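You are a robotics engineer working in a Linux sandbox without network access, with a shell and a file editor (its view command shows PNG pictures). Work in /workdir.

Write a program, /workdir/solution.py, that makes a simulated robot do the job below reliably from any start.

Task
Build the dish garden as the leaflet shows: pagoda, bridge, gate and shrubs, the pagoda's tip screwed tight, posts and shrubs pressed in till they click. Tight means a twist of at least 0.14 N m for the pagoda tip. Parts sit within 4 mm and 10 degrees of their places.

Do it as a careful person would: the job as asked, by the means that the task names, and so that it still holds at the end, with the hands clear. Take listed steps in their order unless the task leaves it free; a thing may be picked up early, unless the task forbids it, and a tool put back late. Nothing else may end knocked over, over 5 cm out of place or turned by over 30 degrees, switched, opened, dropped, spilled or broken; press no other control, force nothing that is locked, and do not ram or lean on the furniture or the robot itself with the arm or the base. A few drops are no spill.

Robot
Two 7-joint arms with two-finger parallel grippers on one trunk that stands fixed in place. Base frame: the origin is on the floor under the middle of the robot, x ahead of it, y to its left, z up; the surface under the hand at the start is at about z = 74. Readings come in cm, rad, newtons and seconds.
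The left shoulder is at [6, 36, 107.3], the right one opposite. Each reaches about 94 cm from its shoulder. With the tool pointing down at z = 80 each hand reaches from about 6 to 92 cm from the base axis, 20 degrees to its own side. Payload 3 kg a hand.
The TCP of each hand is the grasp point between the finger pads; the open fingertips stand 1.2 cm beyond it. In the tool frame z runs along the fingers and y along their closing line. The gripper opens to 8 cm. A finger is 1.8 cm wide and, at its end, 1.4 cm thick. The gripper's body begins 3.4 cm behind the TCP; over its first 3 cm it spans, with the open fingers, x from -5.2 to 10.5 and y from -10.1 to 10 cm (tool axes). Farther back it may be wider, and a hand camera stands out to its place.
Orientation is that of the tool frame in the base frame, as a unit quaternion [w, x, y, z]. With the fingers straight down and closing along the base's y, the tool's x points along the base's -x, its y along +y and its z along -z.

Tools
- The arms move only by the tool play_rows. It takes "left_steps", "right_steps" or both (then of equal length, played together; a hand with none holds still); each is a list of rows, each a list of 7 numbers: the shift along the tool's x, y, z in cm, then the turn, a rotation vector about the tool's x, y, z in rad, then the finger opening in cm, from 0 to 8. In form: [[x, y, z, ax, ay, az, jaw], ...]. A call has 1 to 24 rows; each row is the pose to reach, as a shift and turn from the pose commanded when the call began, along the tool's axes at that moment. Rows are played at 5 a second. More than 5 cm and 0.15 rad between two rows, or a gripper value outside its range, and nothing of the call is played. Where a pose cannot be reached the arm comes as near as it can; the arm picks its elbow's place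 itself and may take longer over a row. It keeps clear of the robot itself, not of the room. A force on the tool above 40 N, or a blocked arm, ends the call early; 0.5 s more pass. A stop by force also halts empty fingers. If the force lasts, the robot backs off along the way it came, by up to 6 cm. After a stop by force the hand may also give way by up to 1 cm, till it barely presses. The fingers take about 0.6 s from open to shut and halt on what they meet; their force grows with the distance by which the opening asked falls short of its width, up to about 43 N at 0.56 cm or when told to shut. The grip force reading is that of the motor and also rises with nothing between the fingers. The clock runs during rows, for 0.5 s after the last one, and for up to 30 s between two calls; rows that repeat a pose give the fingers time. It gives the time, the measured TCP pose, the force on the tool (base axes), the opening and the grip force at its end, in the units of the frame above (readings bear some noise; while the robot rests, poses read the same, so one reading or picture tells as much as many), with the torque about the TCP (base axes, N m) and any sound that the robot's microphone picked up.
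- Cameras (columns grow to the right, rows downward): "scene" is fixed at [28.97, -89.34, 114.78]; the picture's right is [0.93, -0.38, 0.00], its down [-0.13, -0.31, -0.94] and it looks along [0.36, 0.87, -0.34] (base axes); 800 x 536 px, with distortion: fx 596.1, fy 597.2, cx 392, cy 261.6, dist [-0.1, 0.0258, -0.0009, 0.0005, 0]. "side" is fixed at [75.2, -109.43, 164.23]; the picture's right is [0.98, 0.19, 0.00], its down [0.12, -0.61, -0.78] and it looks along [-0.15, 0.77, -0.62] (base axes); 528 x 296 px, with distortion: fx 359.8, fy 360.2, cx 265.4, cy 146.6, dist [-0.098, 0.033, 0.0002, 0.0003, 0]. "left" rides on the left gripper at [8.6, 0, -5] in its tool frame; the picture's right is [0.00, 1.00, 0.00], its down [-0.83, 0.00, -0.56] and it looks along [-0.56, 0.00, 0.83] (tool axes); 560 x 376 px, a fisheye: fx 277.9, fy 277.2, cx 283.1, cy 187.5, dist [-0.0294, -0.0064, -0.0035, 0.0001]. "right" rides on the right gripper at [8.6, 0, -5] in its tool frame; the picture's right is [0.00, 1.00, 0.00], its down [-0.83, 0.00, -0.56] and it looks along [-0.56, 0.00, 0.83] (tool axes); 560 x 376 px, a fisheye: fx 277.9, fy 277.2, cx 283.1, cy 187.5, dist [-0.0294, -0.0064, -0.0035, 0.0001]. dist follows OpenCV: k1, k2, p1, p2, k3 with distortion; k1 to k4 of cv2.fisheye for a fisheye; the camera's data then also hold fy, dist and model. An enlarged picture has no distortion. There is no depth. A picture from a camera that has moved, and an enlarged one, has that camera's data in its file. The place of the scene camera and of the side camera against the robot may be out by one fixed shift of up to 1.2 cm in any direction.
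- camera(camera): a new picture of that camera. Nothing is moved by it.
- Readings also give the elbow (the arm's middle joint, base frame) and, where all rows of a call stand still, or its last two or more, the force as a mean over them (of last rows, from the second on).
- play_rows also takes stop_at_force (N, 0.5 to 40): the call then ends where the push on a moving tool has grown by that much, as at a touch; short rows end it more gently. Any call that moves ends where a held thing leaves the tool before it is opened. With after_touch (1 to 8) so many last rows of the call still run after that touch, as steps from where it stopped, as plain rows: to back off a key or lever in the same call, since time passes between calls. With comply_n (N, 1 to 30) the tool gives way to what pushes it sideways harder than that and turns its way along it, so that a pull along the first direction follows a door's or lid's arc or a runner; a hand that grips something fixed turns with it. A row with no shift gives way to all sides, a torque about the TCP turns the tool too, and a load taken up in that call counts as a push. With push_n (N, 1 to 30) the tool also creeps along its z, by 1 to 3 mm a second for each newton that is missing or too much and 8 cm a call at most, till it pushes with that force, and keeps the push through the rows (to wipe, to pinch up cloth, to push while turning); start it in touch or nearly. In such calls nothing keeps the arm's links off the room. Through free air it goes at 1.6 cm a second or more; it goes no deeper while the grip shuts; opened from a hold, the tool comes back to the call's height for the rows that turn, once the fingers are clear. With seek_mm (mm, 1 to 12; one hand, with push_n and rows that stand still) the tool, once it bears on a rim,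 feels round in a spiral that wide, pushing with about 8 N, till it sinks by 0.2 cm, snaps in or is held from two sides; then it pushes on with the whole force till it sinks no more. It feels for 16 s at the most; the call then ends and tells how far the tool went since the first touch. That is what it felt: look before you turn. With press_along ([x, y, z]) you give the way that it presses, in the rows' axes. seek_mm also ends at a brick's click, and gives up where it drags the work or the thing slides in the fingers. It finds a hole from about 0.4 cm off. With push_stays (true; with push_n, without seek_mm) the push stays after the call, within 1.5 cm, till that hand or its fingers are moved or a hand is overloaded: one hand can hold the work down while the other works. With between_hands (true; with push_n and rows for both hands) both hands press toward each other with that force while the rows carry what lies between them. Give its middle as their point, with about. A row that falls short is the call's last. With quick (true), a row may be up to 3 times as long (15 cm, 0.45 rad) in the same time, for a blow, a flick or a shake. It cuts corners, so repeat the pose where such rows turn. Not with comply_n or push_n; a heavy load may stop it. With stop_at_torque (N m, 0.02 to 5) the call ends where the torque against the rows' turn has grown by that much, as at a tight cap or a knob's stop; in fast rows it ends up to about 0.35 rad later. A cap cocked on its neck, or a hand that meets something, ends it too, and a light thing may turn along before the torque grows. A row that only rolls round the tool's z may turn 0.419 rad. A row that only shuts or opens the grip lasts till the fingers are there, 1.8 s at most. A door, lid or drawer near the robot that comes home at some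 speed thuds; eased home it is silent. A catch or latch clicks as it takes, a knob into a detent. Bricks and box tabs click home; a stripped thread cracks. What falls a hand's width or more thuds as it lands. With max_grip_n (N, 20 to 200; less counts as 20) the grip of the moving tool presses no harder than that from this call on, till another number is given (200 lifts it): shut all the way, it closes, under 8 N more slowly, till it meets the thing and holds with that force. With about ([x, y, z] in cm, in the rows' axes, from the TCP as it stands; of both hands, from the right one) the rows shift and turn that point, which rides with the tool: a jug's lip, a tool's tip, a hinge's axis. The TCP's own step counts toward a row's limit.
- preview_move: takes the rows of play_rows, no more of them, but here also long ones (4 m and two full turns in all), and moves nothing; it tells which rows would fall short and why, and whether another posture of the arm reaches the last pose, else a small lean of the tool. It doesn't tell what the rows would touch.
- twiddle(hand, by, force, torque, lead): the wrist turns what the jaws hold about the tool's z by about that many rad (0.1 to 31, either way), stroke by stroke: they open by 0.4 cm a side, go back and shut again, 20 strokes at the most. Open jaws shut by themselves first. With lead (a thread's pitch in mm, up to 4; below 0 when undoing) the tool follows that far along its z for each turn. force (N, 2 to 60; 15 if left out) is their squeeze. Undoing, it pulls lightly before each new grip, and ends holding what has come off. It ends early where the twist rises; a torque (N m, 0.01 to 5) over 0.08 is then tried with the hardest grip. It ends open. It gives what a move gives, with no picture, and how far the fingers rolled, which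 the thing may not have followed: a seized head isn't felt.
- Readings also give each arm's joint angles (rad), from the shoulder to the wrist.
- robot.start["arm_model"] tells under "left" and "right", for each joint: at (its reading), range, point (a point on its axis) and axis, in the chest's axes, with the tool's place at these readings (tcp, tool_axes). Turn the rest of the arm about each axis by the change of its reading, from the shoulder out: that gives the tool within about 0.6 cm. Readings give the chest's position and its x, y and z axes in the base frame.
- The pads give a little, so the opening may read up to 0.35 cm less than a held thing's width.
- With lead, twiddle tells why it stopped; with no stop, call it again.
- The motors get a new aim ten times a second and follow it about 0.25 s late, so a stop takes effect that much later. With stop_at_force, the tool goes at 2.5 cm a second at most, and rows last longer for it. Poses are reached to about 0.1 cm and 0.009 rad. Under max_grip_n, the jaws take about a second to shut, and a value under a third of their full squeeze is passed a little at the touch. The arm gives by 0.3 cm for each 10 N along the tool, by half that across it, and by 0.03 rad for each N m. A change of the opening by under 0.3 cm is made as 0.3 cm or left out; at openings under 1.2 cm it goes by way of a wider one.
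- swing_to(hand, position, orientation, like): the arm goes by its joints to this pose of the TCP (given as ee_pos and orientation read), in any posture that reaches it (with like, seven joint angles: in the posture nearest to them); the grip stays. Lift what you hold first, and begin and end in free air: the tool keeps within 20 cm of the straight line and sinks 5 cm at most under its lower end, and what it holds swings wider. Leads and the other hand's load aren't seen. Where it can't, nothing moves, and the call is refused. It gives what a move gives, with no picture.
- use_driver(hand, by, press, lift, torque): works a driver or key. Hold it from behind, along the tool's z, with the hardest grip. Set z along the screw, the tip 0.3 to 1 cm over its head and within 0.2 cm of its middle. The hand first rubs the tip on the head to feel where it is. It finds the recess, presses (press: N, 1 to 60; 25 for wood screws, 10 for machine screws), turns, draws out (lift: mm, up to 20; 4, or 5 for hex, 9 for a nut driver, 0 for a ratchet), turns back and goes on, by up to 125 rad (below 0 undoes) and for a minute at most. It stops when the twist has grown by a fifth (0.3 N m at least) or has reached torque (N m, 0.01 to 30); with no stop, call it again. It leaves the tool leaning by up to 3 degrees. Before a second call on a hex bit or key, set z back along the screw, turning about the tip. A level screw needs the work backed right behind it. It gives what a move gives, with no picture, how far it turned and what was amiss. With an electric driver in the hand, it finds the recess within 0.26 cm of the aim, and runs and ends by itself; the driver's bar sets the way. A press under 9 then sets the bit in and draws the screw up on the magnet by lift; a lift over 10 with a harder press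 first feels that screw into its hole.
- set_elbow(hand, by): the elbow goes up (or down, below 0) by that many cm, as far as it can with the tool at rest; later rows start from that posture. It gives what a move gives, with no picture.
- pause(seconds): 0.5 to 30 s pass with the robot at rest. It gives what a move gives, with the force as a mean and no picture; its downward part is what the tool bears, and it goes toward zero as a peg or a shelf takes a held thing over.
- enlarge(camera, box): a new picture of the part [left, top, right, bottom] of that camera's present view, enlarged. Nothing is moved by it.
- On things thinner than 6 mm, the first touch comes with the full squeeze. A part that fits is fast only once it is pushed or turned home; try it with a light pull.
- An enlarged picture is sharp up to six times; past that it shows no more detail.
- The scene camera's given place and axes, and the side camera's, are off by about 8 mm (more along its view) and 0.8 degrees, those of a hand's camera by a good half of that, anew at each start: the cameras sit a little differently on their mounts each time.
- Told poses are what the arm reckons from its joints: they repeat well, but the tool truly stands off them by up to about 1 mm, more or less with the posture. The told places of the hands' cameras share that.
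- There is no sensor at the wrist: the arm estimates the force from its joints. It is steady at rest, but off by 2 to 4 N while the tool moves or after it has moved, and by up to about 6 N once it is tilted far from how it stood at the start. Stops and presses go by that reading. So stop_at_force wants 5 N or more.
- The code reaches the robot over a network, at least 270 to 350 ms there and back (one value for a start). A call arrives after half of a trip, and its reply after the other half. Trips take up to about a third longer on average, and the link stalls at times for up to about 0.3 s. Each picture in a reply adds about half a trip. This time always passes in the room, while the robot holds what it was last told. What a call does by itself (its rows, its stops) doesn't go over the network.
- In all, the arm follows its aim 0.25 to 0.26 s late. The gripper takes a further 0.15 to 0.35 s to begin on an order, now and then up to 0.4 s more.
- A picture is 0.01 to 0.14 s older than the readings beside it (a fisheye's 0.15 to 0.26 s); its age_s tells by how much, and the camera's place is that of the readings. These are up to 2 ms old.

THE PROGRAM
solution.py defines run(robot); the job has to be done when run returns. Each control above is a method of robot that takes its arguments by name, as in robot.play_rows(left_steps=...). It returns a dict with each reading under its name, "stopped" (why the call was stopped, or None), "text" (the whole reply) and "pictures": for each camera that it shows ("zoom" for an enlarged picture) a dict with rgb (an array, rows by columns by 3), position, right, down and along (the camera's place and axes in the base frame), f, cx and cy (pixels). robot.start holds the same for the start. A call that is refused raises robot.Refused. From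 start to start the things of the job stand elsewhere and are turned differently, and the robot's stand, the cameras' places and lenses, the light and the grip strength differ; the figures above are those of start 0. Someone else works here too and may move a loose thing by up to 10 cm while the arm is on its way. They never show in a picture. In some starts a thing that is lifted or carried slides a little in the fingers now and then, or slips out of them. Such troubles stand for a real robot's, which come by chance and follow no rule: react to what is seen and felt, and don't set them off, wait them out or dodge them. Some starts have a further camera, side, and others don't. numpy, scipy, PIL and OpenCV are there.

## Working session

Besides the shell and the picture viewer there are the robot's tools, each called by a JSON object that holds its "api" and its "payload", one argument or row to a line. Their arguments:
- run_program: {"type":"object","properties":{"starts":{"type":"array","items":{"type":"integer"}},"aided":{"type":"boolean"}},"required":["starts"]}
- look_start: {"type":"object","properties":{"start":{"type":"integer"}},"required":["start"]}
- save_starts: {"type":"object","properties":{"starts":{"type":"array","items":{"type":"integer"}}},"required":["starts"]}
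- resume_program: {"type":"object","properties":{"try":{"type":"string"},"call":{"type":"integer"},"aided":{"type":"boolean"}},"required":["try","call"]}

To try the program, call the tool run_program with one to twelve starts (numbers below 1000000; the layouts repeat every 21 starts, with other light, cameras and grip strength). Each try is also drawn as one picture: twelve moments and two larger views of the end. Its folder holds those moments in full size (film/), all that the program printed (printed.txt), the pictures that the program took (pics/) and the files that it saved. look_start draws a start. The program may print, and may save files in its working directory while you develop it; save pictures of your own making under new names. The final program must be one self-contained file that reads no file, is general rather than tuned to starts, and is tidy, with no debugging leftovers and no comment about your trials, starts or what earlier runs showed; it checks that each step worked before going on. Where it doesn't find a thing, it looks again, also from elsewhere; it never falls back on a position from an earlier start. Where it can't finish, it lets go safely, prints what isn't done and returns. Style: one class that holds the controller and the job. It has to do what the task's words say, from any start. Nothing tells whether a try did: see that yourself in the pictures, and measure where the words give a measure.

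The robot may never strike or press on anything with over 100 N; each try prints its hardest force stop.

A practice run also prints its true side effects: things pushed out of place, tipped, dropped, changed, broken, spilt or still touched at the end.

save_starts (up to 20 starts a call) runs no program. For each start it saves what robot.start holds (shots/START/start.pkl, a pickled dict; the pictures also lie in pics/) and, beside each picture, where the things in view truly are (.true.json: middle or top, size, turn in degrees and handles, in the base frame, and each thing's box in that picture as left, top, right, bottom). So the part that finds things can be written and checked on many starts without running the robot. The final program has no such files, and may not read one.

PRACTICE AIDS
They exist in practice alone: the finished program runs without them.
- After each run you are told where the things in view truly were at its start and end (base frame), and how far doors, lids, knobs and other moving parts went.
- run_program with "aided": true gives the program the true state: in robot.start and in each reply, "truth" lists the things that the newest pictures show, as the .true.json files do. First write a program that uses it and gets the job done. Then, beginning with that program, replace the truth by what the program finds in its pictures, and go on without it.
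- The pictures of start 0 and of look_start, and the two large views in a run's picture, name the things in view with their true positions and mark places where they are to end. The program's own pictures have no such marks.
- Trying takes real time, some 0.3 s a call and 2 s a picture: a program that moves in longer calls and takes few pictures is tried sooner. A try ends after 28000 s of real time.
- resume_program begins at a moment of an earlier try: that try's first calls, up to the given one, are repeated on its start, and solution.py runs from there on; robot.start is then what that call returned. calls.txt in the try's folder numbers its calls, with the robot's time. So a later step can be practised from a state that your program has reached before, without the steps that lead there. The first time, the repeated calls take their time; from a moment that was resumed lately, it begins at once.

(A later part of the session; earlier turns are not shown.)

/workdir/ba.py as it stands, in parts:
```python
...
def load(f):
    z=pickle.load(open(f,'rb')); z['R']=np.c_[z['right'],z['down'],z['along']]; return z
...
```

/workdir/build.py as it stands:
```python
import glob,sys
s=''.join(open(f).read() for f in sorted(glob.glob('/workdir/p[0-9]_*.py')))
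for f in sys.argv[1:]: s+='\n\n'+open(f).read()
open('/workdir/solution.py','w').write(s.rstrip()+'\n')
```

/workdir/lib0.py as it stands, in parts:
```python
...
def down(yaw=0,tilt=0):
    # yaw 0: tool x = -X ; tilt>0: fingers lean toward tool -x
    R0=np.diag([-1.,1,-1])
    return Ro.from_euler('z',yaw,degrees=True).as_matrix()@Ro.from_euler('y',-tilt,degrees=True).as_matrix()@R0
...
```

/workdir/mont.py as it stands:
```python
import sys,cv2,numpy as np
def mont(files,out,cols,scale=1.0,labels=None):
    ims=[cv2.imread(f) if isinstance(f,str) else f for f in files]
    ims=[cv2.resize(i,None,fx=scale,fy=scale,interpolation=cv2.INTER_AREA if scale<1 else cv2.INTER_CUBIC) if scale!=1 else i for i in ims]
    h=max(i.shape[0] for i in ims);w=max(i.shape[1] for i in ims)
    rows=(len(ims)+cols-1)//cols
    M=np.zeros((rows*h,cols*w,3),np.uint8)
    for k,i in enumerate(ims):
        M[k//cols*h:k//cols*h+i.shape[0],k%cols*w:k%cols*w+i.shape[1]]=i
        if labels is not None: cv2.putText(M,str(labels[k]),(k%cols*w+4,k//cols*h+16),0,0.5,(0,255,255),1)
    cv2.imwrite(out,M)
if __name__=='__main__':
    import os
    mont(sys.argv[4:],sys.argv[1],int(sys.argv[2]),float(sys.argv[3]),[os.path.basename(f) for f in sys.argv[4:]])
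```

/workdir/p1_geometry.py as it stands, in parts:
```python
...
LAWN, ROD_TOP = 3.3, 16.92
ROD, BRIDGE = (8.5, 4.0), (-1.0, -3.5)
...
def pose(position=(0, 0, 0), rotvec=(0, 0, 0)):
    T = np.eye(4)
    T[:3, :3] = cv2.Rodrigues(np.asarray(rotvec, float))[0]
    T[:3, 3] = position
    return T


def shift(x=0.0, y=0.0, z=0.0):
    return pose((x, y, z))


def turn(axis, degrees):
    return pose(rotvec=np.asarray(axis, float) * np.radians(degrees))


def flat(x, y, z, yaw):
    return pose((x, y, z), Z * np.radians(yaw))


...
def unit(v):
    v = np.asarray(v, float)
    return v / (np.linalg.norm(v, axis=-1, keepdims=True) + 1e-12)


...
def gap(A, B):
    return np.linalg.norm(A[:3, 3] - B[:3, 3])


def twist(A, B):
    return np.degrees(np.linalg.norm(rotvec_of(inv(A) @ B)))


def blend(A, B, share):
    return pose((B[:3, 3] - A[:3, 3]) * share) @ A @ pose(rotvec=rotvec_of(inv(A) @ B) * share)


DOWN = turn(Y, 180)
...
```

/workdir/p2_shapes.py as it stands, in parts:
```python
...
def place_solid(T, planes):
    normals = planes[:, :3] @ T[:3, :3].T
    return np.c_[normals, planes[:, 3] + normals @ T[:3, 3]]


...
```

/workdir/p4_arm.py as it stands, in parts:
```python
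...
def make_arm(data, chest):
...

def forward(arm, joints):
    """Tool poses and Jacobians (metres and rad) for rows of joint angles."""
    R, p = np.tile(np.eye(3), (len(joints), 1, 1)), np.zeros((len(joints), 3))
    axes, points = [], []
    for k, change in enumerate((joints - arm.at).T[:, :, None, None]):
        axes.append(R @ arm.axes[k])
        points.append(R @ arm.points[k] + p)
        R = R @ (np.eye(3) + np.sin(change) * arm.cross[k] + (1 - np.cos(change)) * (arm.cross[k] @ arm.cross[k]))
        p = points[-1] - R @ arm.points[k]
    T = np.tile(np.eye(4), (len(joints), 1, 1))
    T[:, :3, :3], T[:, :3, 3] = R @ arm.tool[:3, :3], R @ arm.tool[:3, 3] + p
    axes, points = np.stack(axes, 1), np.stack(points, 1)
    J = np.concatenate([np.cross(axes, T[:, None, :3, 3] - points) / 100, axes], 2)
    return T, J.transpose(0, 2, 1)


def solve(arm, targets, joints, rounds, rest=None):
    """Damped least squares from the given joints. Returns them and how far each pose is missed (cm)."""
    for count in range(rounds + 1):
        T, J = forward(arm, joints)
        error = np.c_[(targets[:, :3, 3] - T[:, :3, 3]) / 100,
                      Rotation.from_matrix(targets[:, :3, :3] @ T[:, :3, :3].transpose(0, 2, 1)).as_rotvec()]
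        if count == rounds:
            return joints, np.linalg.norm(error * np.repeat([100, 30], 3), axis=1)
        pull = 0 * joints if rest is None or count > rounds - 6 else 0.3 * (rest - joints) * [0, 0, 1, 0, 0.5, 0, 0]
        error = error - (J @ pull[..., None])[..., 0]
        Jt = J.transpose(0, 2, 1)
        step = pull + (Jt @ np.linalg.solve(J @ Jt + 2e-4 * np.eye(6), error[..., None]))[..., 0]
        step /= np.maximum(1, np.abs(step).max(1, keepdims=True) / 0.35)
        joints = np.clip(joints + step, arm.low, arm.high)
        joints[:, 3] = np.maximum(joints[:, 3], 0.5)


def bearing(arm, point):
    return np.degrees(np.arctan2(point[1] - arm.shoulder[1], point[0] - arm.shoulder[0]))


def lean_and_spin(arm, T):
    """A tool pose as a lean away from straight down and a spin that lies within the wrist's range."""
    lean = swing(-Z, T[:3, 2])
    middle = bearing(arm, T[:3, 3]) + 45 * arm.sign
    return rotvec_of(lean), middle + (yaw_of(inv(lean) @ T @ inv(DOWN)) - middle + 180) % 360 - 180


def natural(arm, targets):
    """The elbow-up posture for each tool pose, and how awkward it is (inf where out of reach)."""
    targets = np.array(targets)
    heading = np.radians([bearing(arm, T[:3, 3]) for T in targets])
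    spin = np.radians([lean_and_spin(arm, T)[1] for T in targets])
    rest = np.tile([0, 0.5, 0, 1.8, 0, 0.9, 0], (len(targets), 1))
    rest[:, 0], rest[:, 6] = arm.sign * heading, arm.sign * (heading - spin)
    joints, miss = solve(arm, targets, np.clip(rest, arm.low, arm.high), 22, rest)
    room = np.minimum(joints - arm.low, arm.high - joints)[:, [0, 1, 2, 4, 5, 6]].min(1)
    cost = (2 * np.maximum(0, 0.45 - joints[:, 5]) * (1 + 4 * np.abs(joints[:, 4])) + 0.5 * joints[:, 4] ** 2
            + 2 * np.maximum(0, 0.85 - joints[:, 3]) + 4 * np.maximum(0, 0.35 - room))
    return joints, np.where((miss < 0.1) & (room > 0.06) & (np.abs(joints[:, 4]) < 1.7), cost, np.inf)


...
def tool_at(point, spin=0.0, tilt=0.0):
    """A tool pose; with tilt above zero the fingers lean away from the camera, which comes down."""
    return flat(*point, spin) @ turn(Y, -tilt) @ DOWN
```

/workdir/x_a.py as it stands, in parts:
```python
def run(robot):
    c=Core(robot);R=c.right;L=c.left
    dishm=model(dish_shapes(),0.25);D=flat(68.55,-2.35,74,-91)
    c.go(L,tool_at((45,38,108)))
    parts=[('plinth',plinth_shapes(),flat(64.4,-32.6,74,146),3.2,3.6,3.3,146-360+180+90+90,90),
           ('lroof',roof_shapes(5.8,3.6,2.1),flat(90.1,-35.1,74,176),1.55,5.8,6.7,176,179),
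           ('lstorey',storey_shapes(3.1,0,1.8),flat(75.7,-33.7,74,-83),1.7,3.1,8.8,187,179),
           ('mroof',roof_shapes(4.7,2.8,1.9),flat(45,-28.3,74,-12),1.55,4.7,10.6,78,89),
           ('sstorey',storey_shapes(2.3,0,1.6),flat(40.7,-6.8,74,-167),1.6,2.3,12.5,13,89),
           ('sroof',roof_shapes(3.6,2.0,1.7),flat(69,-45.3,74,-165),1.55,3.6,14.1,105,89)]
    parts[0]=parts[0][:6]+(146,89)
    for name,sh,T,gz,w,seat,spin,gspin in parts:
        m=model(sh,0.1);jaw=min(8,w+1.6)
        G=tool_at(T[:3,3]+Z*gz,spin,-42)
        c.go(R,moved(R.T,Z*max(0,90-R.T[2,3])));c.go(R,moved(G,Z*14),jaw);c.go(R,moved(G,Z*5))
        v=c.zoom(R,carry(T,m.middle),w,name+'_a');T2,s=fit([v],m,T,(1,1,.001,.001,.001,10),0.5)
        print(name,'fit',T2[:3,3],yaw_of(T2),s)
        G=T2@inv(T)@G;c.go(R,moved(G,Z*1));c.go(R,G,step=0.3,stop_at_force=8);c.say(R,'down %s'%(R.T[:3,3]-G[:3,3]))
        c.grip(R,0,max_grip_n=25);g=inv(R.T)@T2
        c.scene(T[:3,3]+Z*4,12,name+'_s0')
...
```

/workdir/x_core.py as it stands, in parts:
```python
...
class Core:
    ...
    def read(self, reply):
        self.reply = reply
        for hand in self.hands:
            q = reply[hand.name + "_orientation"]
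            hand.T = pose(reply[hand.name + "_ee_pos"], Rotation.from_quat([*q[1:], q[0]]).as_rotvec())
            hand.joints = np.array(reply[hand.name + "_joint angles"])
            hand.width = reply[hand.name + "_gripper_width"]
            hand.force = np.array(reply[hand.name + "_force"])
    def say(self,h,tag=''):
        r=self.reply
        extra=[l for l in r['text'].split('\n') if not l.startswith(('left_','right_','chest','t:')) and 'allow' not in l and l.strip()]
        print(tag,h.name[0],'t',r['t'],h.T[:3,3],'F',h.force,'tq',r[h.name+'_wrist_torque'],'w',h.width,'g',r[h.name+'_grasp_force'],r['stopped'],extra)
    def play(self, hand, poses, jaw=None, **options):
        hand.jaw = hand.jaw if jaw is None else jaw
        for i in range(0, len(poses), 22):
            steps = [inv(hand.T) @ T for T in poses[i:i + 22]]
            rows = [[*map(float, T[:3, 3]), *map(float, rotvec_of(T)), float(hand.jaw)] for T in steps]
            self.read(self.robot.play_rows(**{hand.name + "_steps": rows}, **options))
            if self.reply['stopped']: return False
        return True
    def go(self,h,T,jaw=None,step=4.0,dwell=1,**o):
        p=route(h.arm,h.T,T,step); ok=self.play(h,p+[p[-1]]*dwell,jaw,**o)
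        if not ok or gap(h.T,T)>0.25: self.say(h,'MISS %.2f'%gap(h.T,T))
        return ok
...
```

{"api": "run_program", "payload": {
  "starts": [0]
}}

```text
start 0: the program crashed; ended at 133 s after 81 calls; force stops 0; side effects: none; picture: runs/009_start0/film.png
truly, at the start (base frame, cm): garden dish middle [68.6, -2.3, 82.4], turned -91.0 degrees; pagoda plinth middle [64.4, -32.6, 75.7], turned 146.0 degrees; large roof middle [90.1, -35.1, 75.0], turned 176.0 degrees; large storey middle [75.7, -33.7, 74.9], turned -83.0 degrees; medium roof middle [45.0, -28.3, 74.9], turned -12.0 degrees; small storey middle [40.7, -6.8, 74.8], turned -167.0 degrees; small roof middle [69.0, -45.3, 74.8], turned -165.0 degrees; bridge railing middle [67.4, 39.1, 78.0], turned -97.0 degrees; bridge railing middle [66.0, 28.2, 78.0], turned -97.0 degrees; bridge deck middle [47.7, -20.8, 75.2], turned 177.0 degrees; gate lintel middle [49.7, -0.1, 74.7], turned 164.0 degrees; pagoda tip middle [72.2, -23.3, 75.1], turned 1.0 degrees; gate post middle [60.3, 38.5, 79.2], turned 83.0 degrees; gate post middle [59.5, 32.5, 79.2], turned 83.0 degrees; green shrub middle [90.1, 25.0, 75.9], turned 106.0 degrees; red shrub middle [56.6, 41.1, 76.3], turned -148.0 degrees
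truly, at the end (base frame, cm): garden dish middle [68.6, -2.3, 82.4], turned -91.0 degrees; pagoda plinth middle [72.5, -10.9, 78.9], turned 89.0 degrees; large roof middle [72.4, -10.9, 81.6], turned 179.0 degrees; large storey middle [72.4, -10.9, 83.6], turned -91.0 degrees; medium roof middle [45.0, -28.3, 74.9], turned -12.0 degrees; small storey middle [40.7, -6.8, 74.8], turned -167.0 degrees; small roof middle [69.0, -45.3, 74.8], turned -165.0 degrees; bridge railing middle [67.4, 39.1, 78.0], turned -97.0 degrees; bridge railing middle [66.0, 28.2, 78.0], turned -97.0 degrees; bridge deck middle [47.7, -20.8, 75.2], turned 177.0 degrees; gate lintel middle [49.7, -0.1, 74.7], turned 164.0 degrees; pagoda tip middle [72.2, -23.3, 75.1], turned 1.0 degrees; gate post middle [60.3, 38.5, 79.2], turned 83.0 degrees; gate post middle [59.5, 32.5, 79.2], turned 83.0 degrees; green shrub middle [90.1, 25.0, 75.9], turned 106.0 degrees; red shrub middle [56.6, 41.1, 76.3], turned -148.0 degrees
1 None []
inhand [-0.076 -0.001  0.084] [ 0.122 -0.159  0.009] 0.9605685
err [ 0.06  -0.077 -0.045]
err [ 0.03   0.053 -0.025]
err [-0.03  -0.036  0.055]
inhand [-0.006 -0.004  0.025] [ 0.078  0.106 -0.096] 0.9568489
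thread r t 81.3 [ 72.36 -10.91  90.14] F [-0.3 -0.6  1.7] tq [-0.09, -0.02, -0.12] w 5.74 g 23.9 None []
lowered r t 86.3 [ 72.36 -10.92  82.29] F [ 2.4 -1.8  2.3] tq [0.0, 0.0, 0.02] w 5.74 g 24.5 None []
grip r t 88.4 [ 72.36 -10.91  82.28] F [ 0.5 -1.   2.3] tq [-0.05, -0.06, -0.05] w 7.44 g 0.1 None []
lstorey fit [ 75.696 -33.675  74.   ] -82.95396425371679 1.0
down [0.024 0.015 0.02 ] r t 100.9 [ 75.72 -33.66  75.72] F [-0.1 -1.   2.4] tq [-0.07, -0.04, -0.05] w 4.74 g 0.0 None []
grip r t 102.9 [ 75.72 -33.66  75.73] F [-0.2 -1.1  2.5] tq [-0.06, -0.04, -0.06] w 3.1 g 25.6 None []
lift r t 104.5 [ 75.66 -33.68  78.69] F [ 0.2 -0.7  1. ] tq [-0.06, -0.07, -0.18] w 3.1 g 25.7 None []
inhand [-0.011  0.037  0.176] [-0.038  0.128 -0.072] 1.0
err [ 0.019 -0.013 -0.013]
err [ 0.019 -0.011 -0.013]
err [-0.001  0.001 -0.023]
inhand [ 0.011 -0.003 -0.077] [ 0.085 -0.245 -0.116] 1.0
thread r t 119.7 [ 72.39 -10.89  90.14] F [-0.1 -0.1  2.7] tq [-0.09, 0.0, -0.07] w 3.1 g 25.9 None []
lowered r t 123.8 [ 72.37 -10.92  84.48] F [-0.3 -1.   1.7] tq [-0.02, -0.07, -0.04] w 3.1 g 25.3 None []
grip r t 125.9 [ 72.37 -10.92  84.48] F [ 0. -1.  2.] tq [-0.03, -0.04, -0.04] w 4.68 g 0.0 None []
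Traceback (most recent call last):
  File "solution.py", line 590, in run
    c.go(R,moved(R.T,Z*max(0,90-R.T[2,3])));c.go(R,moved(G,Z*14),jaw);c.go(R,moved(G,Z*5))
                                            ~~~~^^^^^^^^^^^^^^^^^^^^^
  File "solution.py", line 552, in go
    p=route(h.arm,h.T,T,step); ok=self.play(h,p+[p[-1]]*dwell,jaw,**o)
                                  ~~~~~~~~~^^^^^^^^^^^^^^^^^^^^^^^^^^^
  File "solution.py", line 548, in play
    self.read(self.robot.play_rows(**{hand.name + "_steps": rows}, **options))
              ~~~~~~~~~~~~~~~~~~~~^^^^^^^^^^^^^^^^^^^^^^^^^^^^^^^^^^^^^^^^^^^
Refused: row 1 steps farther than a row can; nothing moved
```

```bash
cd /workdir; cat runs/009_start0/printed.txt | cut -c1-200 | head -30; cd runs/009_start0; python3 ../../mont.py ../../v/a.png 6 0.45 {plinth,lroof,lstorey}_{a,s0,b,c,s2,d}.png
```

```text
plinth fit [ 64.415 -32.622  74.   ] 146.05448142694007 0.9446765
down [ 0.065 -0.028 -0.01 ] r t 16.8 [ 64.48 -32.65  77.19] F [-0.8 -0.3  1.5] tq [-0.07, -0.2, -0.08] w 5.21 g 0.0 None []
grip r t 18.8 [ 64.43 -32.65  77.16] F [-0.6  0.1  1. ] tq [-0.03, -0.17, -0.05] w 3.6 g 25.7 None []
lift r t 21.0 [ 64.44 -32.63  80.1 ] F [-0.6 -0.6 -0.4] tq [0.02, -0.19, -0.12] w 3.6 g 25.6 None []
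inhand [-0.017  0.025  0.126] [ 0.06  -0.017  0.049] 0.99716824
err [ 0.037 -0.001 -0.044]
err [-0.014 -0.031  0.006]
err [-0.014 -0.021  0.006]
inhand [-0.066 -0.014  0.063] [0.064 0.654 0.055] 0.9879518
thread r t 37.5 [ 72.44 -10.92  91.66] F [-0.5 -1.4  0.7] tq [0.04, -0.13, -0.07] w 3.6 g 25.6 None []
lowered r t 45.0 [ 72.43 -10.84  80.98] F [-2.   0.4  3.9] tq [-0.08, -0.21, 0.01] w 3.6 g 25.6 None []
grip r t 47.0 [ 72.45 -10.85  80.98] F [-1.8  0.   4.3] tq [-0.05, -0.2, -0.12] w 5.21 g 0.1 None []
lroof fit [ 90.038 -35.147  74.   ] 175.76989727787256 0.88226545
down [0.042 0.037 0.01 ] r t 62.2 [ 90.08 -35.11  75.56] F [-0.3 -1.3  0.9] tq [-0.05, -0.15, 0.01] w 7.41 g 0.0 None []
grip r t 64.2 [ 90.09 -35.12  75.56] F [-0.2 -1.1  1. ] tq [-0.07, -0.13, 0.0] w 5.74 g 24.6 None []
lift r t 66.1 [ 90.04 -35.09  78.55] F [-1.6 -1.  -0.1] tq [-0.04, -0.27, 0.0] w 5.74 g 24.1 None []
inhand [-0.076 -0.001  0.084] [ 0.122 -0.159  0.009] 0.9605685
err [ 0.06  -0.077 -0.045]
err [ 0.03   0.053 -0.025]
err [-0.03  -0.036  0.055]
inhand [-0.006 -0.004  0.025] [ 0.078  0.106 -0.096] 0.9568489
thread r t 81.3 [ 72.36 -10.91  90.14] F [-0.3 -0.6  1.7] tq [-0.09, -0.02, -0.12] w 5.74 g 23.9 None []
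lowered r t 86.3 [ 72.36 -10.92  82.29] F [ 2.4 -1.8  2.3] tq [0.0, 0.0, 0.02] w 5.74 g 24.5 None []
grip r t 88.4 [ 72.36 -10.91  82.28] F [ 0.5 -1.   2.3] tq [-0.05, -0.06, -0.05] w 7.44 g 0.1 None []
lstorey fit [ 75.696 -33.675  74.   ] -82.95396425371679 1.0
down [0.024 0.015 0.02 ] r t 100.9 [ 75.72 -33.66  75.72] F [-0.1 -1.   2.4] tq [-0.07, -0.04, -0.05] w 4.74 g 0.0 None []
grip r t 102.9 [ 75.72 -33.66  75.73] F [-0.2 -1.1  2.5] tq [-0.06, -0.04, -0.06] w 3.1 g 25.6 None []
lift r t 104.5 [ 75.66 -33.68  78.69] F [ 0.2 -0.7  1. ] tq [-0.06, -0.07, -0.18] w 3.1 g 25.7 None []
inhand [-0.011  0.037  0.176] [-0.038  0.128 -0.072] 1.0
err [ 0.019 -0.013 -0.013]
```

View /workdir/v/a.png

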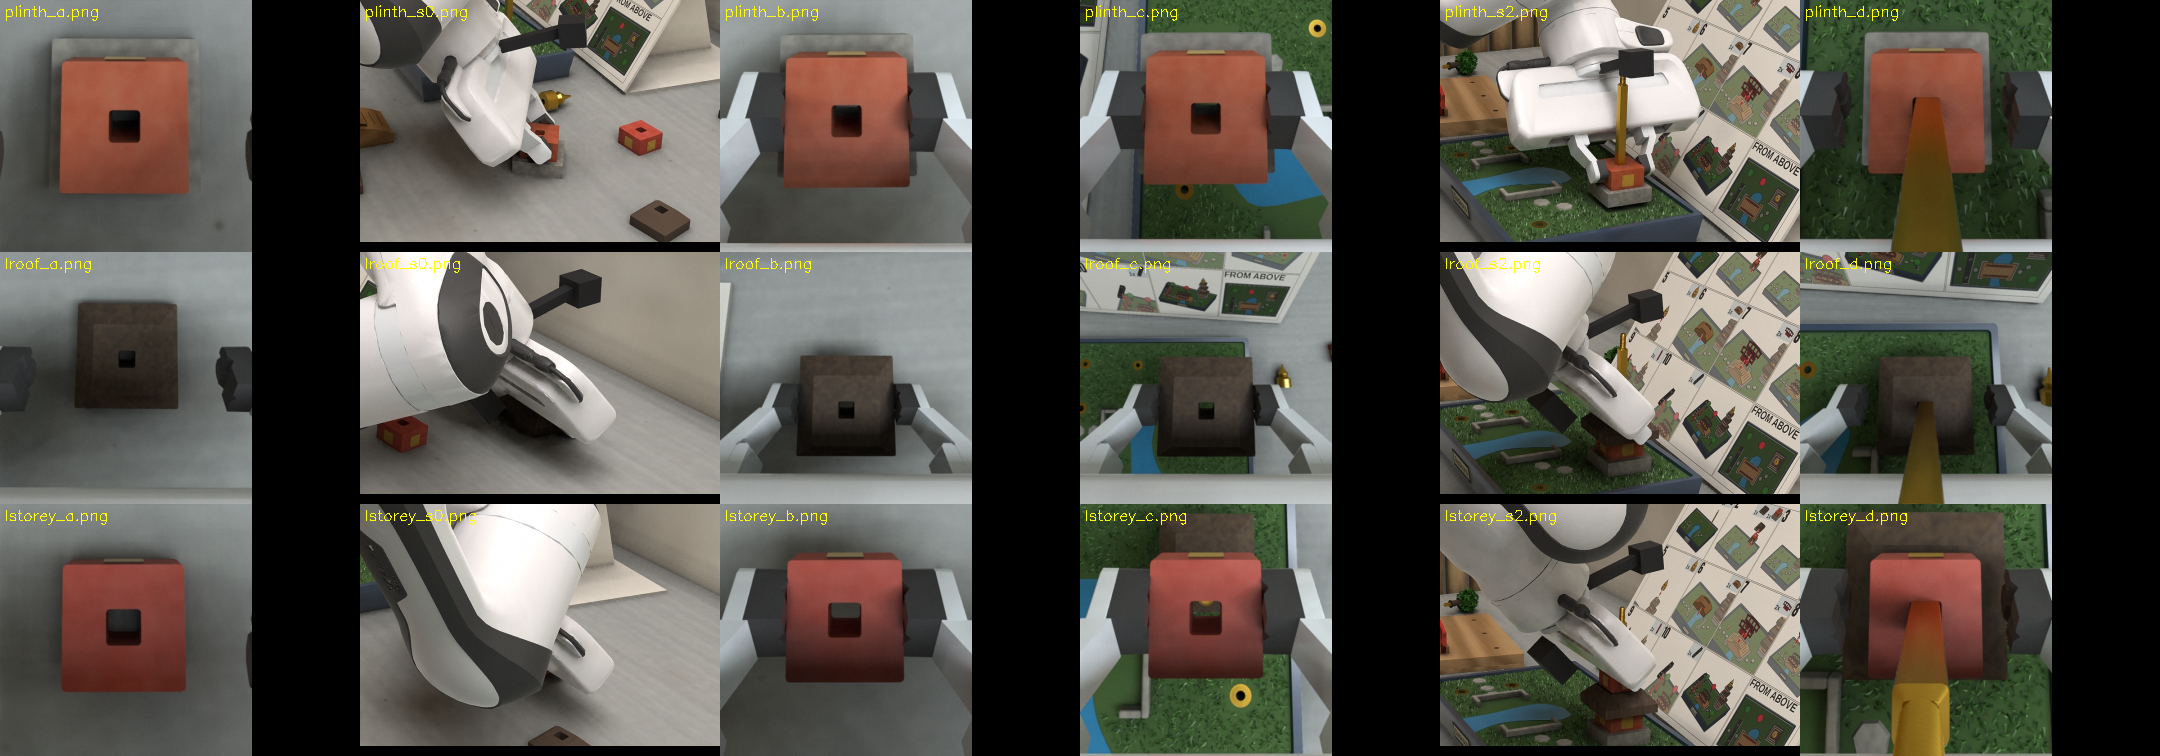

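```bash
cd /workdir; tail -8 runs/009_start0/calls.txt; python3 - <<'E'
import re
s=open('x_core.py').read()
s=s.replace("""            if self.reply['stopped']: return False
""","""            if self.reply['stopped']: return False
            if gap(hand.T,poses[i:i+22][-1])>0.8 or twist(hand.T,poses[i:i+22][-1])>1.0: self.say(hand,'LAG %.2f %.2f %s'%(gap(hand.T,poses[i:i+22][-1]),twist(hand.T,poses[i:i+22][-1]),hand.joints)); return False
""")
open('x_core.py','w').write(s)
s=open('x_a.py').read()
s=s.replace("for name,sh,T,gz,w,seat,spin,gspin in parts:","for name,sh,T,gz,w,seat,spin,gspin in parts[3:]:").replace("    c.go(L,tool_at((45,38,108)))\n","")
open('x_a.py','w').write(s)
E
python3 build.py x_const.py x_core.py x_a.py
```

```text
73 123.8 s play_rows
74 124.1 s enlarge
75 125.9 s play_rows
76 126.2 s enlarge
77 127.6 s play_rows
78 129.2 s play_rows
79 130.4 s play_rows
80 132.1 s play_rows
```

{"api": "resume_program", "payload": {
  "try": "009_start0",
  "call": 78
}}

```text
start 0: the program ran to its end; ended at 226 s after 76 calls; force stops 0; side effects: none; picture: runs/010_start0/film.png
truly, at the start (base frame, cm): garden dish middle [68.6, -2.3, 82.4], turned -91.0 degrees; pagoda plinth middle [64.4, -32.6, 75.7], turned 146.0 degrees; large roof middle [90.1, -35.1, 75.0], turned 176.0 degrees; large storey middle [75.7, -33.7, 74.9], turned -83.0 degrees; medium roof middle [45.0, -28.3, 74.9], turned -12.0 degrees; small storey middle [40.7, -6.8, 74.8], turned -167.0 degrees; small roof middle [69.0, -45.3, 74.8], turned -165.0 degrees; bridge railing middle [67.4, 39.1, 78.0], turned -97.0 degrees; bridge railing middle [66.0, 28.2, 78.0], turned -97.0 degrees; bridge deck middle [47.7, -20.8, 75.2], turned 177.0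 degrees; gate lintel middle [49.7, -0.1, 74.7], turned 164.0 degrees; pagoda tip middle [72.2, -23.3, 75.1], turned 1.0 degrees; gate post middle [60.3, 38.5, 79.2], turned 83.0 degrees; gate post middle [59.5, 32.5, 79.2], turned 83.0 degrees; green shrub middle [90.1, 25.0, 75.9], turned 106.0 degrees; red shrub middle [56.6, 41.1, 76.3], turned -148.0 degrees
truly, at the end (base frame, cm): garden dish middle [68.6, -2.3, 82.4], turned -91.0 degrees; pagoda plinth middle [72.5, -10.9, 78.9], turned 89.0 degrees; large roof middle [72.4, -10.9, 81.6], turned 179.0 degrees; large storey middle [72.4, -10.9, 83.6], turned -91.0 degrees; medium roof middle [45.0, -28.3, 74.9], turned -12.0 degrees; small storey middle [40.7, -6.8, 74.8], turned -167.0 degrees; small roof middle [69.0, -45.3, 74.8], turned -165.0 degrees; bridge railing middle [67.4, 39.1, 78.0], turned -97.0 degrees; bridge railing middle [66.0, 28.2, 78.0], turned -97.0 degrees; bridge deck middle [47.7, -20.8, 75.2], turned 177.0 degrees; gate lintel middle [49.7, -0.1, 74.7], turned 164.0 degrees; pagoda tip middle [72.2, -23.3, 75.1], turned 1.0 degrees; gate post middle [60.3, 38.5, 79.2], turned 83.0 degrees; gate post middle [59.5, 32.5, 79.2], turned 83.0 degrees; green shrub middle [90.1, 25.0, 75.9], turned 106.0 degrees; red shrub middle [56.6, 41.1, 76.3], turned -148.0 degrees
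65 -25.2   93.08] F [ 0.  -0.8 -0.1] tq [-0.07, -0.2, -0.2] w 0.0 g 24.2 None ['right hand out of reach, approached as far as the arm can: row 1 (row 1: joint 5, 6 at its end (1 is at the shoulder); short by 3.5 cm and 0.035 rad)']
err [ -3.264 -33.156 -16.299]
inhand [ 0.501  0.414 -0.037] [  9.511 -19.501  -5.625] 0.6271475
thread r t 217.7 [ 63.7 -25.2  90.1] F [ 0.7 -0.5  1.9] tq [-0.08, 0.1, -0.04] w 0.0 g 24.5 None []
LAG 5.03 0.20 [ 1.044  0.749 -0.965  1.686 -2.852 -0.581  0.967] r t 220.5 [ 63.59 -25.22  93.8 ] F [ 0.1  0.3 -0.7] tq [-0.18, -0.16, -0.27] w 0.0 g 24.8 None ['right hand out of reach, approached as far as the arm can: row 10 (row 10: joint 5, 6 at its end (1 is at the shoulder); short by 0.3 cm and 0.0 rad)']
MISS 12.18 r t 220.5 [ 63.59 -25.22  93.8 ] F [ 0.1  0.3 -0.7] tq [-0.18, -0.16, -0.27] w 0.0 g 24.8 None ['right hand out of reach, approached as far as the arm can: row 10 (row 10: joint 5, 6 at its end (1 is at the shoulder); short by 0.3 cm and 0.0 rad)']
lowered r t 220.5 [ 63.59 -25.22  93.8 ] F [ 0.1  0.3 -0.7] tq [-0.18, -0.16, -0.27] w 0.0 g 24.8 None ['right hand out of reach, approached as far as the arm can: row 10 (row 10: joint 5, 6 at its end (1 is at the shoulder); short by 0.3 cm and 0.0 rad)']
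grip r t 222.8 [ 63.58 -25.21  93.79] F [ 0.3  0.  -0.1] tq [-0.08, -0.07, -0.25] w 5.18 g 0.0 None []
LAG 2.91 0.90 [ 1.079  0.716 -0.988  1.721 -2.861 -0.567  0.965] r t 224.3 [ 62.98 -24.99  94.68] F [-0.1 -0.1 -0.2] tq [-0.14, -0.07, -0.24] w 5.18 g 0.1 None ['right hand out of reach, approached as far as the arm can: row 1 (row 1: joint 5, 6 at its end (1 is at the shoulder); short by 2.9 cm and 0.0 rad)']
MISS 2.91 r t 224.3 [ 62.98 -24.99  94.68] F [-0.1 -0.1 -0.2] tq [-0.14, -0.07, -0.24] w 5.18 g 0.1 None ['right hand out of reach, approached as far as the arm can: row 1 (row 1: joint 5, 6 at its end (1 is at the shoulder); short by 2.9 cm and 0.0 rad)']
LAG 3.01 0.00 [ 1.082  0.714 -0.991  1.717 -2.862 -0.574  0.965] r t 225.3 [ 62.97 -24.98  94.99] F [ 0.2  0.1 -0.5] tq [-0.06, -0.13, -0.26] w 5.18 g 0.0 None ['right hand out of reach, approached as far as the arm can: row 1 (row 1: joint 5, 6 at its end (1 is at the shoulder); short by 3.0 cm and 0.0 rad)']
MISS 3.01 r t 225.3 [ 62.97 -24.98  94.99] F [ 0.2  0.1 -0.5] tq [-0.06, -0.13, -0.26] w 5.18 g 0.0 None ['right hand out of reach, approached as far as the arm can: row 1 (row 1: joint 5, 6 at its end (1 is at the shoulder); short by 3.0 cm and 0.0 rad)']
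```

```bash
cd /workdir; cat runs/010_start0/printed.txt | cut -c1-300 | head -8; python3 - <<'E'
import pickle
s=pickle.load(open('/workdir/shots/0/start.pkl','rb'))
for h in s['arm_model']:
    print(h)
    for k,v in s['arm_model'][h].items(): print('  ',k,v)
E
```

```text
LAG 25.88 84.97 [ 1.066  0.74  -0.859  1.499 -2.85  -0.576  0.552] r t 133.0 [ 66.32 -13.14  97.16] F [-0.4  0.   1.7] tq [-0.06, -0.09, -0.22] w 6.29 g 0.1 None ['right hand out of reach, approached as far as the arm can: row 4 (row 4: joint 5, 6 at its end (1 is at the shoulder); short by 1.3 cm a
MISS 27.24 r t 133.0 [ 66.32 -13.14  97.16] F [-0.4  0.   1.7] tq [-0.06, -0.09, -0.22] w 6.29 g 0.1 None ['right hand out of reach, approached as far as the arm can: row 4 (row 4: joint 5, 6 at its end (1 is at the shoulder); short by 1.3 cm and 0.087 rad)']
LAG 30.49 88.16 [ 1.073  0.733 -0.864  1.518 -2.845 -0.572  0.564] r t 134.0 [ 65.95 -13.45  96.98] F [-0.1 -0.1  2.1] tq [-0.12, -0.07, -0.16] w 6.29 g 0.1 None ['right hand out of reach, approached as far as the arm can: row 1 (row 1: joint 5, 6 at its end (1 is at the shoulder); short by 1.0 cm a
MISS 30.49 r t 134.0 [ 65.95 -13.45  96.98] F [-0.1 -0.1  2.1] tq [-0.12, -0.07, -0.16] w 6.29 g 0.1 None ['right hand out of reach, approached as far as the arm can: row 1 (row 1: joint 5, 6 at its end (1 is at the shoulder); short by 1.0 cm and 0.052 rad)']
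mroof fit [ 45.  -28.3  74. ] -12.0 0.0
LAG 32.03 86.27 [ 1.096  0.731 -0.885  1.546 -2.838 -0.569  0.595] r t 135.5 [ 65.28 -13.75  96.63] F [ 0.3 -0.6  2.5] tq [0.14, 0.01, -0.14] w 6.29 g 0.0 None ['right hand out of reach, approached as far as the arm can: row 1 (row 1: joint 5, 6 at its end (1 is at the shoulder); short by 0.9 cm and
MISS 32.03 r t 135.5 [ 65.28 -13.75  96.63] F [ 0.3 -0.6  2.5] tq [0.14, 0.01, -0.14] w 6.29 g 0.0 None ['right hand out of reach, approached as far as the arm can: row 1 (row 1: joint 5, 6 at its end (1 is at the shoulder); short by 0.9 cm and 0.052 rad)']
LAG 5.72 15.89 [ 1.108  0.728 -0.897  1.571 -2.827 -0.576  0.62 ] r t 137.1 [ 64.59 -14.22  96.25] F [ 1.8 -0.7  2.5] tq [-0.09, 0.19, -0.12] w 6.29 g 0.0 None ['right hand out of reach, approached as far as the arm can: row 4 (row 4: joint 5, 6 at its end (1 is at the shoulder); short by 0.4 cm and
left
   at [0.16266, 0.15062, 0.07348, 1.96315, -0.01274, 1.02957, 0.2426]
   range [[-2.86234, 2.86234], [-1.72788, 1.72788], [-2.86234, 2.86234], [0.10472, 3.03687], [-2.86234, 2.86234], [-0.57596, 3.12414], [-3.64774, 2.07694]]
   point [[6.0, 36.0, 0.0], [6.0, 36.0, 0.0], [10.68, 35.23, 31.24], [18.61, 33.32, 30.01], [54.7, 24.52, 17.25], [54.7, 24.52, 17.25], [63.23, 22.42, 6.53]]
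   axis [[0.0, 0.0, -1.0], [0.1619, 0.9868, 0.0], [-0.1481, 0.0243, -0.9887], [0.2331, 0.9724, -0.011], [-0.8315, 0.2052, 0.5163], [0.2395, 0.9709, -0.0002], [0.0013, -0.0002, 1.0]]
   slides [False, False, False, False, False, False, False]
   tcp [63.21, 22.42, -3.47]
   tool_axes [[-1.0, -0.0007, 0.0013], [-0.0007, 1.0, 0.0002], [-0.0013, 0.0002, -1.0]]
right
   at [0.06161, -0.06405, 0.03229, 2.30296, 0.00244, 0.90268, 0.09128]
   range [[-2.86234, 2.86234], [-1.72788, 1.72788], [-2.86234, 2.86234], [0.10472, 3.03687], [-2.86234, 2.86234], [-0.57596, 3.12414], [-3.64774, 2.07694]]
   point [[6.0, -36.0, 0.0], [6.0, -36.0, 0.0], [3.98, -36.12, 31.54], [12.18, -35.35, 32.06], [47.28, -32.09, 14.75], [47.28, -32.09, 14.75], [56.04, -31.28, 4.05]]
   axis [[0.0, 0.0, 1.0], [-0.0615, 0.9981, 0.0], [-0.0639, -0.0039, 0.998], [-0.0936, 0.9956, -0.0021], [0.7817, 0.0722, -0.6195], [-0.092, 0.9958, -0.0001], [0.0, -0.0001, -1.0]]
   slides [False, False, False, False, False, False, False]
   tcp [56.04, -31.28, -5.95]
   tool_axes [[-1.0, -0.0009, 0.0], [-0.0009, 1.0, -0.0001], [0.0, -0.0001, -1.0]]
```

```bash
cd /workdir; python3 - <<'E'
s=open('p4_arm.py').read()
a=s.index('def forward'); b=s.index('def solve')
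s=s[:a]+'''def forward(arm, joints):
    """For rows of joint angles: the tool's poses, the joints' axes and a point on each axis."""
    R, p = np.tile(np.eye(3), (len(joints), 1, 1)), np.zeros((len(joints), 3))
    axes, points = [], []
    for k, change in enumerate((joints - arm.at).T[:, :, None, None]):
        axes.append(R @ arm.axes[k])
        points.append(R @ arm.points[k] + p)
        R = R @ (np.eye(3) + np.sin(change) * arm.cross[k] + (1 - np.cos(change)) * (arm.cross[k] @ arm.cross[k]))
        p = points[-1] - R @ arm.points[k]
    T = np.tile(np.eye(4), (len(joints), 1, 1))
    T[:, :3, :3], T[:, :3, 3] = R @ arm.tool[:3, :3], R @ arm.tool[:3, 3] + p
    return T, np.stack(axes, 1), np.stack(points, 1)


'''+s[b:]
s=s.replace('''        T, J = forward(arm, joints)
''','''        T, axes, points = forward(arm, joints)
''').replace('''        error = error - (J @ pull[..., None])[..., 0]
        Jt = J.transpose(0, 2, 1)
''','''        Jt = np.concatenate([np.cross(axes, T[:, None, :3, 3] - points) / 100, axes], 2)
        J = Jt.transpose(0, 2, 1)
        error = error - (J @ pull[..., None])[..., 0]
''')
a=s.index('def natural'); 
s=s[:a]+'''def awkwardness(arm, joints, miss):
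    """A cost for each posture; inf where it misses its pose or comes near a joint's end."""
    room = np.minimum(joints - arm.low, arm.high - joints)[:, [0, 1, 2, 4, 5, 6]].min(1)
    cost = (2 * np.maximum(0, 0.45 - joints[:, 5]) * (1 + 4 * np.abs(joints[:, 4])) + 0.5 * joints[:, 4] ** 2
            + 2 * np.maximum(0, 0.85 - joints[:, 3]) + 4 * np.maximum(0, 0.35 - room) + 0.5 * joints[:, 2] ** 4)
    return np.where((miss < 0.1) & (room > 0.06) & (np.abs(joints[:, 4]) < 1.9), cost, np.inf)


def natural(arm, targets):
    """The elbow-up posture for each tool pose, and its awkwardness."""
    targets = np.array(targets)
    heading = np.radians([bearing(arm, T[:3, 3]) for T in targets])
    spin = np.radians([lean_and_spin(arm, T)[1] for T in targets])
    rest = np.tile([0, 0.5, 0, 1.8, 0, 0.9, 0], (len(targets), 1))
    rest[:, 0], rest[:, 6] = arm.sign * heading, arm.sign * (heading - spin)
    joints, miss = solve(arm, targets, np.clip(rest, arm.low, arm.high), 22, rest)
    return joints, awkwardness(arm, joints, miss)


def follow(arm, joints, path):
    """The postures that the arm takes along a path of rows, and their awkwardness."""
    postures, misses = [np.array([joints])], []
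    for T in path:
        posture, miss = solve(arm, T[None], postures[-1], 3)
        postures.append(posture)
        misses.append(miss)
    postures = np.concatenate(postures[1:])
    return postures, awkwardness(arm, postures, np.concatenate(misses))


def line(start, end, step=4.0):
    count = int(np.ceil(max(gap(start, end) / step, twist(start, end) / 7, 1e-6)))
    return [blend(start, end, (k + 1) / count) for k in range(count)]


def route(arm, start, end, ease=1.0):
    """Poses from start to end, with the wrist spinning the way round that its range allows.

    With ease under 1 the tool is upright midway, and leans only over that share of the way at each end.
    """
    (lean_a, spin_a), (lean_b, spin_b) = lean_and_spin(arm, start), lean_and_spin(arm, end)
    if twist(start, end) < 25:
        spin_b = spin_a + (spin_b - spin_a + 180) % 360 - 180
    leaning = np.linalg.norm(lean_b - lean_a) if ease == 1 else max(map(np.linalg.norm, (lean_a, lean_b))) / ease
    count = int(np.ceil(max(gap(start, end) / 4, (leaning + abs(np.radians(spin_b - spin_a))) / 0.13, 1e-6)))
    return [pose(start[:3, 3] + (end[:3, 3] - start[:3, 3]) * s,
                 lean_a * max(0, 1 - s / ease) + lean_b * max(0, 1 - (1 - s) / ease))
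            @ turn(Z, spin_a + (spin_b - spin_a) * s) @ DOWN for s in np.arange(1, count + 1) / count]


def tool_at(point, spin=0.0, tilt=0.0):
    """A tool pose; with tilt above zero the fingers lean away from the camera, which comes down."""
    return flat(*point, spin) @ turn(Y, -tilt) @ DOWN


# -------------------------------------------------------------------------------- clearance
# A box is a pose, three half sizes and a margin that is added all round.

def box(width, depth, low, high, x=0.0, y=0.0, margin=0.0):
    return shift(x, y, (low + high) / 2), np.array([width, depth, high - low]) / 2, margin


def boxes_at(T, boxes):
    return [(T @ B, half, margin) for B, half, margin in boxes]


def box_solid(B, half, margin=0.0):
    return place_solid(B, np.c_[np.r_[np.eye(3), -np.eye(3)], np.tile(half + margin, 2)])


def finger_boxes(jaw):
    return [part for side in (-1, 1) for part in (
        box(1.3, 1.25, -1.4, 0.85, y=side * (jaw / 2 + 0.72), margin=0.25),
        box(1.6, 2.2, -3.5, -1.8, y=side * (jaw / 2 + 1.3), margin=0.25))]


def body_boxes():
    """The palm, its motor box, the camera on its stalk, and the wrist."""
    camera = shift(9.1, 0, -8.0) @ turn(Y, 45)
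    return [box(3.6, 20.0, -6.0, -3.9, margin=0.5), box(5.2, 20.0, -11.5, -6.2, margin=0.7),
            box(2.2, 6.0, -9.2, -5.3, x=-4.1, margin=0.3), *boxes_at(camera, [box(3.1, 3.1, -1.55, 1.55, margin=0.2)]),
            box(5.0, 1.0, -11.0, -9.6, x=5.0, margin=0.4), box(5.0, 3.0, -15.0, -12.0, x=5.0, margin=1.5),
            box(0.0, 0.0, -25.0, -14.0, margin=5.0)]


FOREARM = [box(0.0, 12.0, -34.0, 0.0, margin=5.8)]


def forearm_poses(arm, joints):
    _, axes, points = forward(arm, joints)
    along, across = arm.sign * axes[:, 4], axes[:, 5]
    T = np.tile(np.eye(4), (len(joints), 1, 1))
    T[:, :3] = np.stack([np.cross(across, along), across, along, points[:, 4]], 2)
    return T


def clearance(poses, boxes, obstacles, far=3.0):
    """For each pose, the smallest gap (up to far) between the boxes that ride on it and the obstacles."""
    own, half, margin = (np.array(v) for v in zip(*boxes))
    other, other_half, other_margin = (np.array(v) for v in zip(*obstacles))
    own = np.asarray(poses)[:, None] @ own
    centres = np.einsum("mij,nkmi->nkmj", other[:, :3, :3], own[:, :, None, :3, 3] - other[:, :3, 3])
    distance = np.linalg.norm(np.maximum(np.abs(centres) - other_half, 0), axis=3)
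    n, k, m = np.nonzero(distance < (np.linalg.norm(half, axis=1) + margin + far)[:, None] + other_margin)
    turned = own[n, k, :3, :3].transpose(0, 2, 1) @ other[m, :3, :3]
    crossed = np.cross(turned[:, :, None], np.eye(3)).reshape(-1, 9, 3)
    nearest = centres[n, k, m] - np.clip(centres[n, k, m], -other_half[m], other_half[m])
    axes = unit(np.concatenate([np.tile(np.eye(3), (len(n), 1, 1)), turned, crossed, nearest[:, None]], 1))
    gaps = (np.abs(axes @ centres[n, k, m, :, None]) - np.abs(axes) @ other_half[m, :, None]
            - np.abs(axes @ turned.transpose(0, 2, 1)) @ half[k, :, None]).max((1, 2), initial=-far)
    out = np.full(len(own), far)
    np.minimum.at(out, n, gaps - margin[k] - other_margin[m])
    return out


'''
open('p4_arm.py','w').write(s)
E
cat > t_clear.py <<'E'
from dev import *
import time
D=flat(68.55,-2.35,74,-91)
obs=[box(300,300,60,74)]+boxes_at(D,[box(30,20,0,3.56),box(.74,.74,3.3,ROD_TOP,*ROD)])
for t in (0,-30,-38,-40,-42,-45,-50):
    print(t,[round(float(clearance([D@tool_at((*ROD,z),0,t)],body_boxes(),obs)[0]),2) for z in (6.5,6.9,7.5,8.3,10.5,12.2,13.7)])
for t in (0,15,30,35,38,-42,-50,-55,-60):
    print(t,[round(float(clearance([tool_at((30,50,74+z),0,t)],b,obs)[0]),2) for b in (body_boxes(),finger_boxes(3)) for z in (1.3,1.55,1.9,3.1)])
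P=[tool_at((np.random.uniform(40,90),np.random.uniform(-40,40),78),np.random.uniform(0,360),30) for i in range(500)]
t=time.time();clearance(P,body_boxes(),obs*10);print(time.time()-t)
s=pickle.load(open('shots/0/start.pkl','rb'));arm=make_arm(s['arm_model']['right'],np.array(s['chest position']))
t=time.time();j,c=natural(arm,P);print(time.time()-t,np.isfinite(c).mean())
t=time.time();follow(arm,arm.at,route(arm,arm.tool,P[0],.5));print(time.time()-t,len(route(arm,arm.tool,P[0],.5)))
E
python3 t_clear.py
```

```text
0 [-1.42, -1.02, -0.7, -0.7, -0.7, -0.5, 0.18]
-30 [-0.48, -0.48, -0.48, -0.48, -0.48, -0.48, 0.43]
-38 [0.0, 0.11, 0.11, 0.11, 0.11, 0.11, 0.63]
-40 [-0.07, 0.26, 0.26, 0.26, 0.26, 0.26, 0.7]
-42 [-0.08, 0.32, 0.4, 0.4, 0.4, 0.4, 0.76]
-45 [-0.08, 0.32, 0.61, 0.61, 0.61, 0.61, 0.86]
-50 [-0.07, 0.33, 0.93, 0.96, 0.96, 0.96, 1.05]
0 [3.0, 3.0, 3.0, 3.0, 0.2, 0.45, 0.8, 2.0]
15 [3.0, 3.0, 3.0, 3.0, 0.06, 0.31, 0.66, 1.86]
30 [1.58, 1.83, 2.18, 3.0, -0.01, 0.24, 0.59, 1.79]
35 [0.64, 0.89, 1.24, 2.44, -0.02, 0.23, 0.58, 1.78]
38 [0.07, 0.32, 0.67, 1.87, -0.02, 0.23, 0.58, 1.78]
-42 [1.46, 1.71, 2.06, 3.0, -0.02, 0.23, 0.58, 1.78]
-50 [0.42, 0.67, 1.02, 2.22, 0.01, 0.26, 0.61, 1.81]
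-55 [-0.22, 0.03, 0.38, 1.58, 0.03, 0.28, 0.63, 1.83]
-60 [-0.3, -0.3, -0.25, 0.95, 0.06, 0.31, 0.66, 1.86]
0.05788826942443848
0.1046290397644043 0.558
0.019191503524780273 21
```

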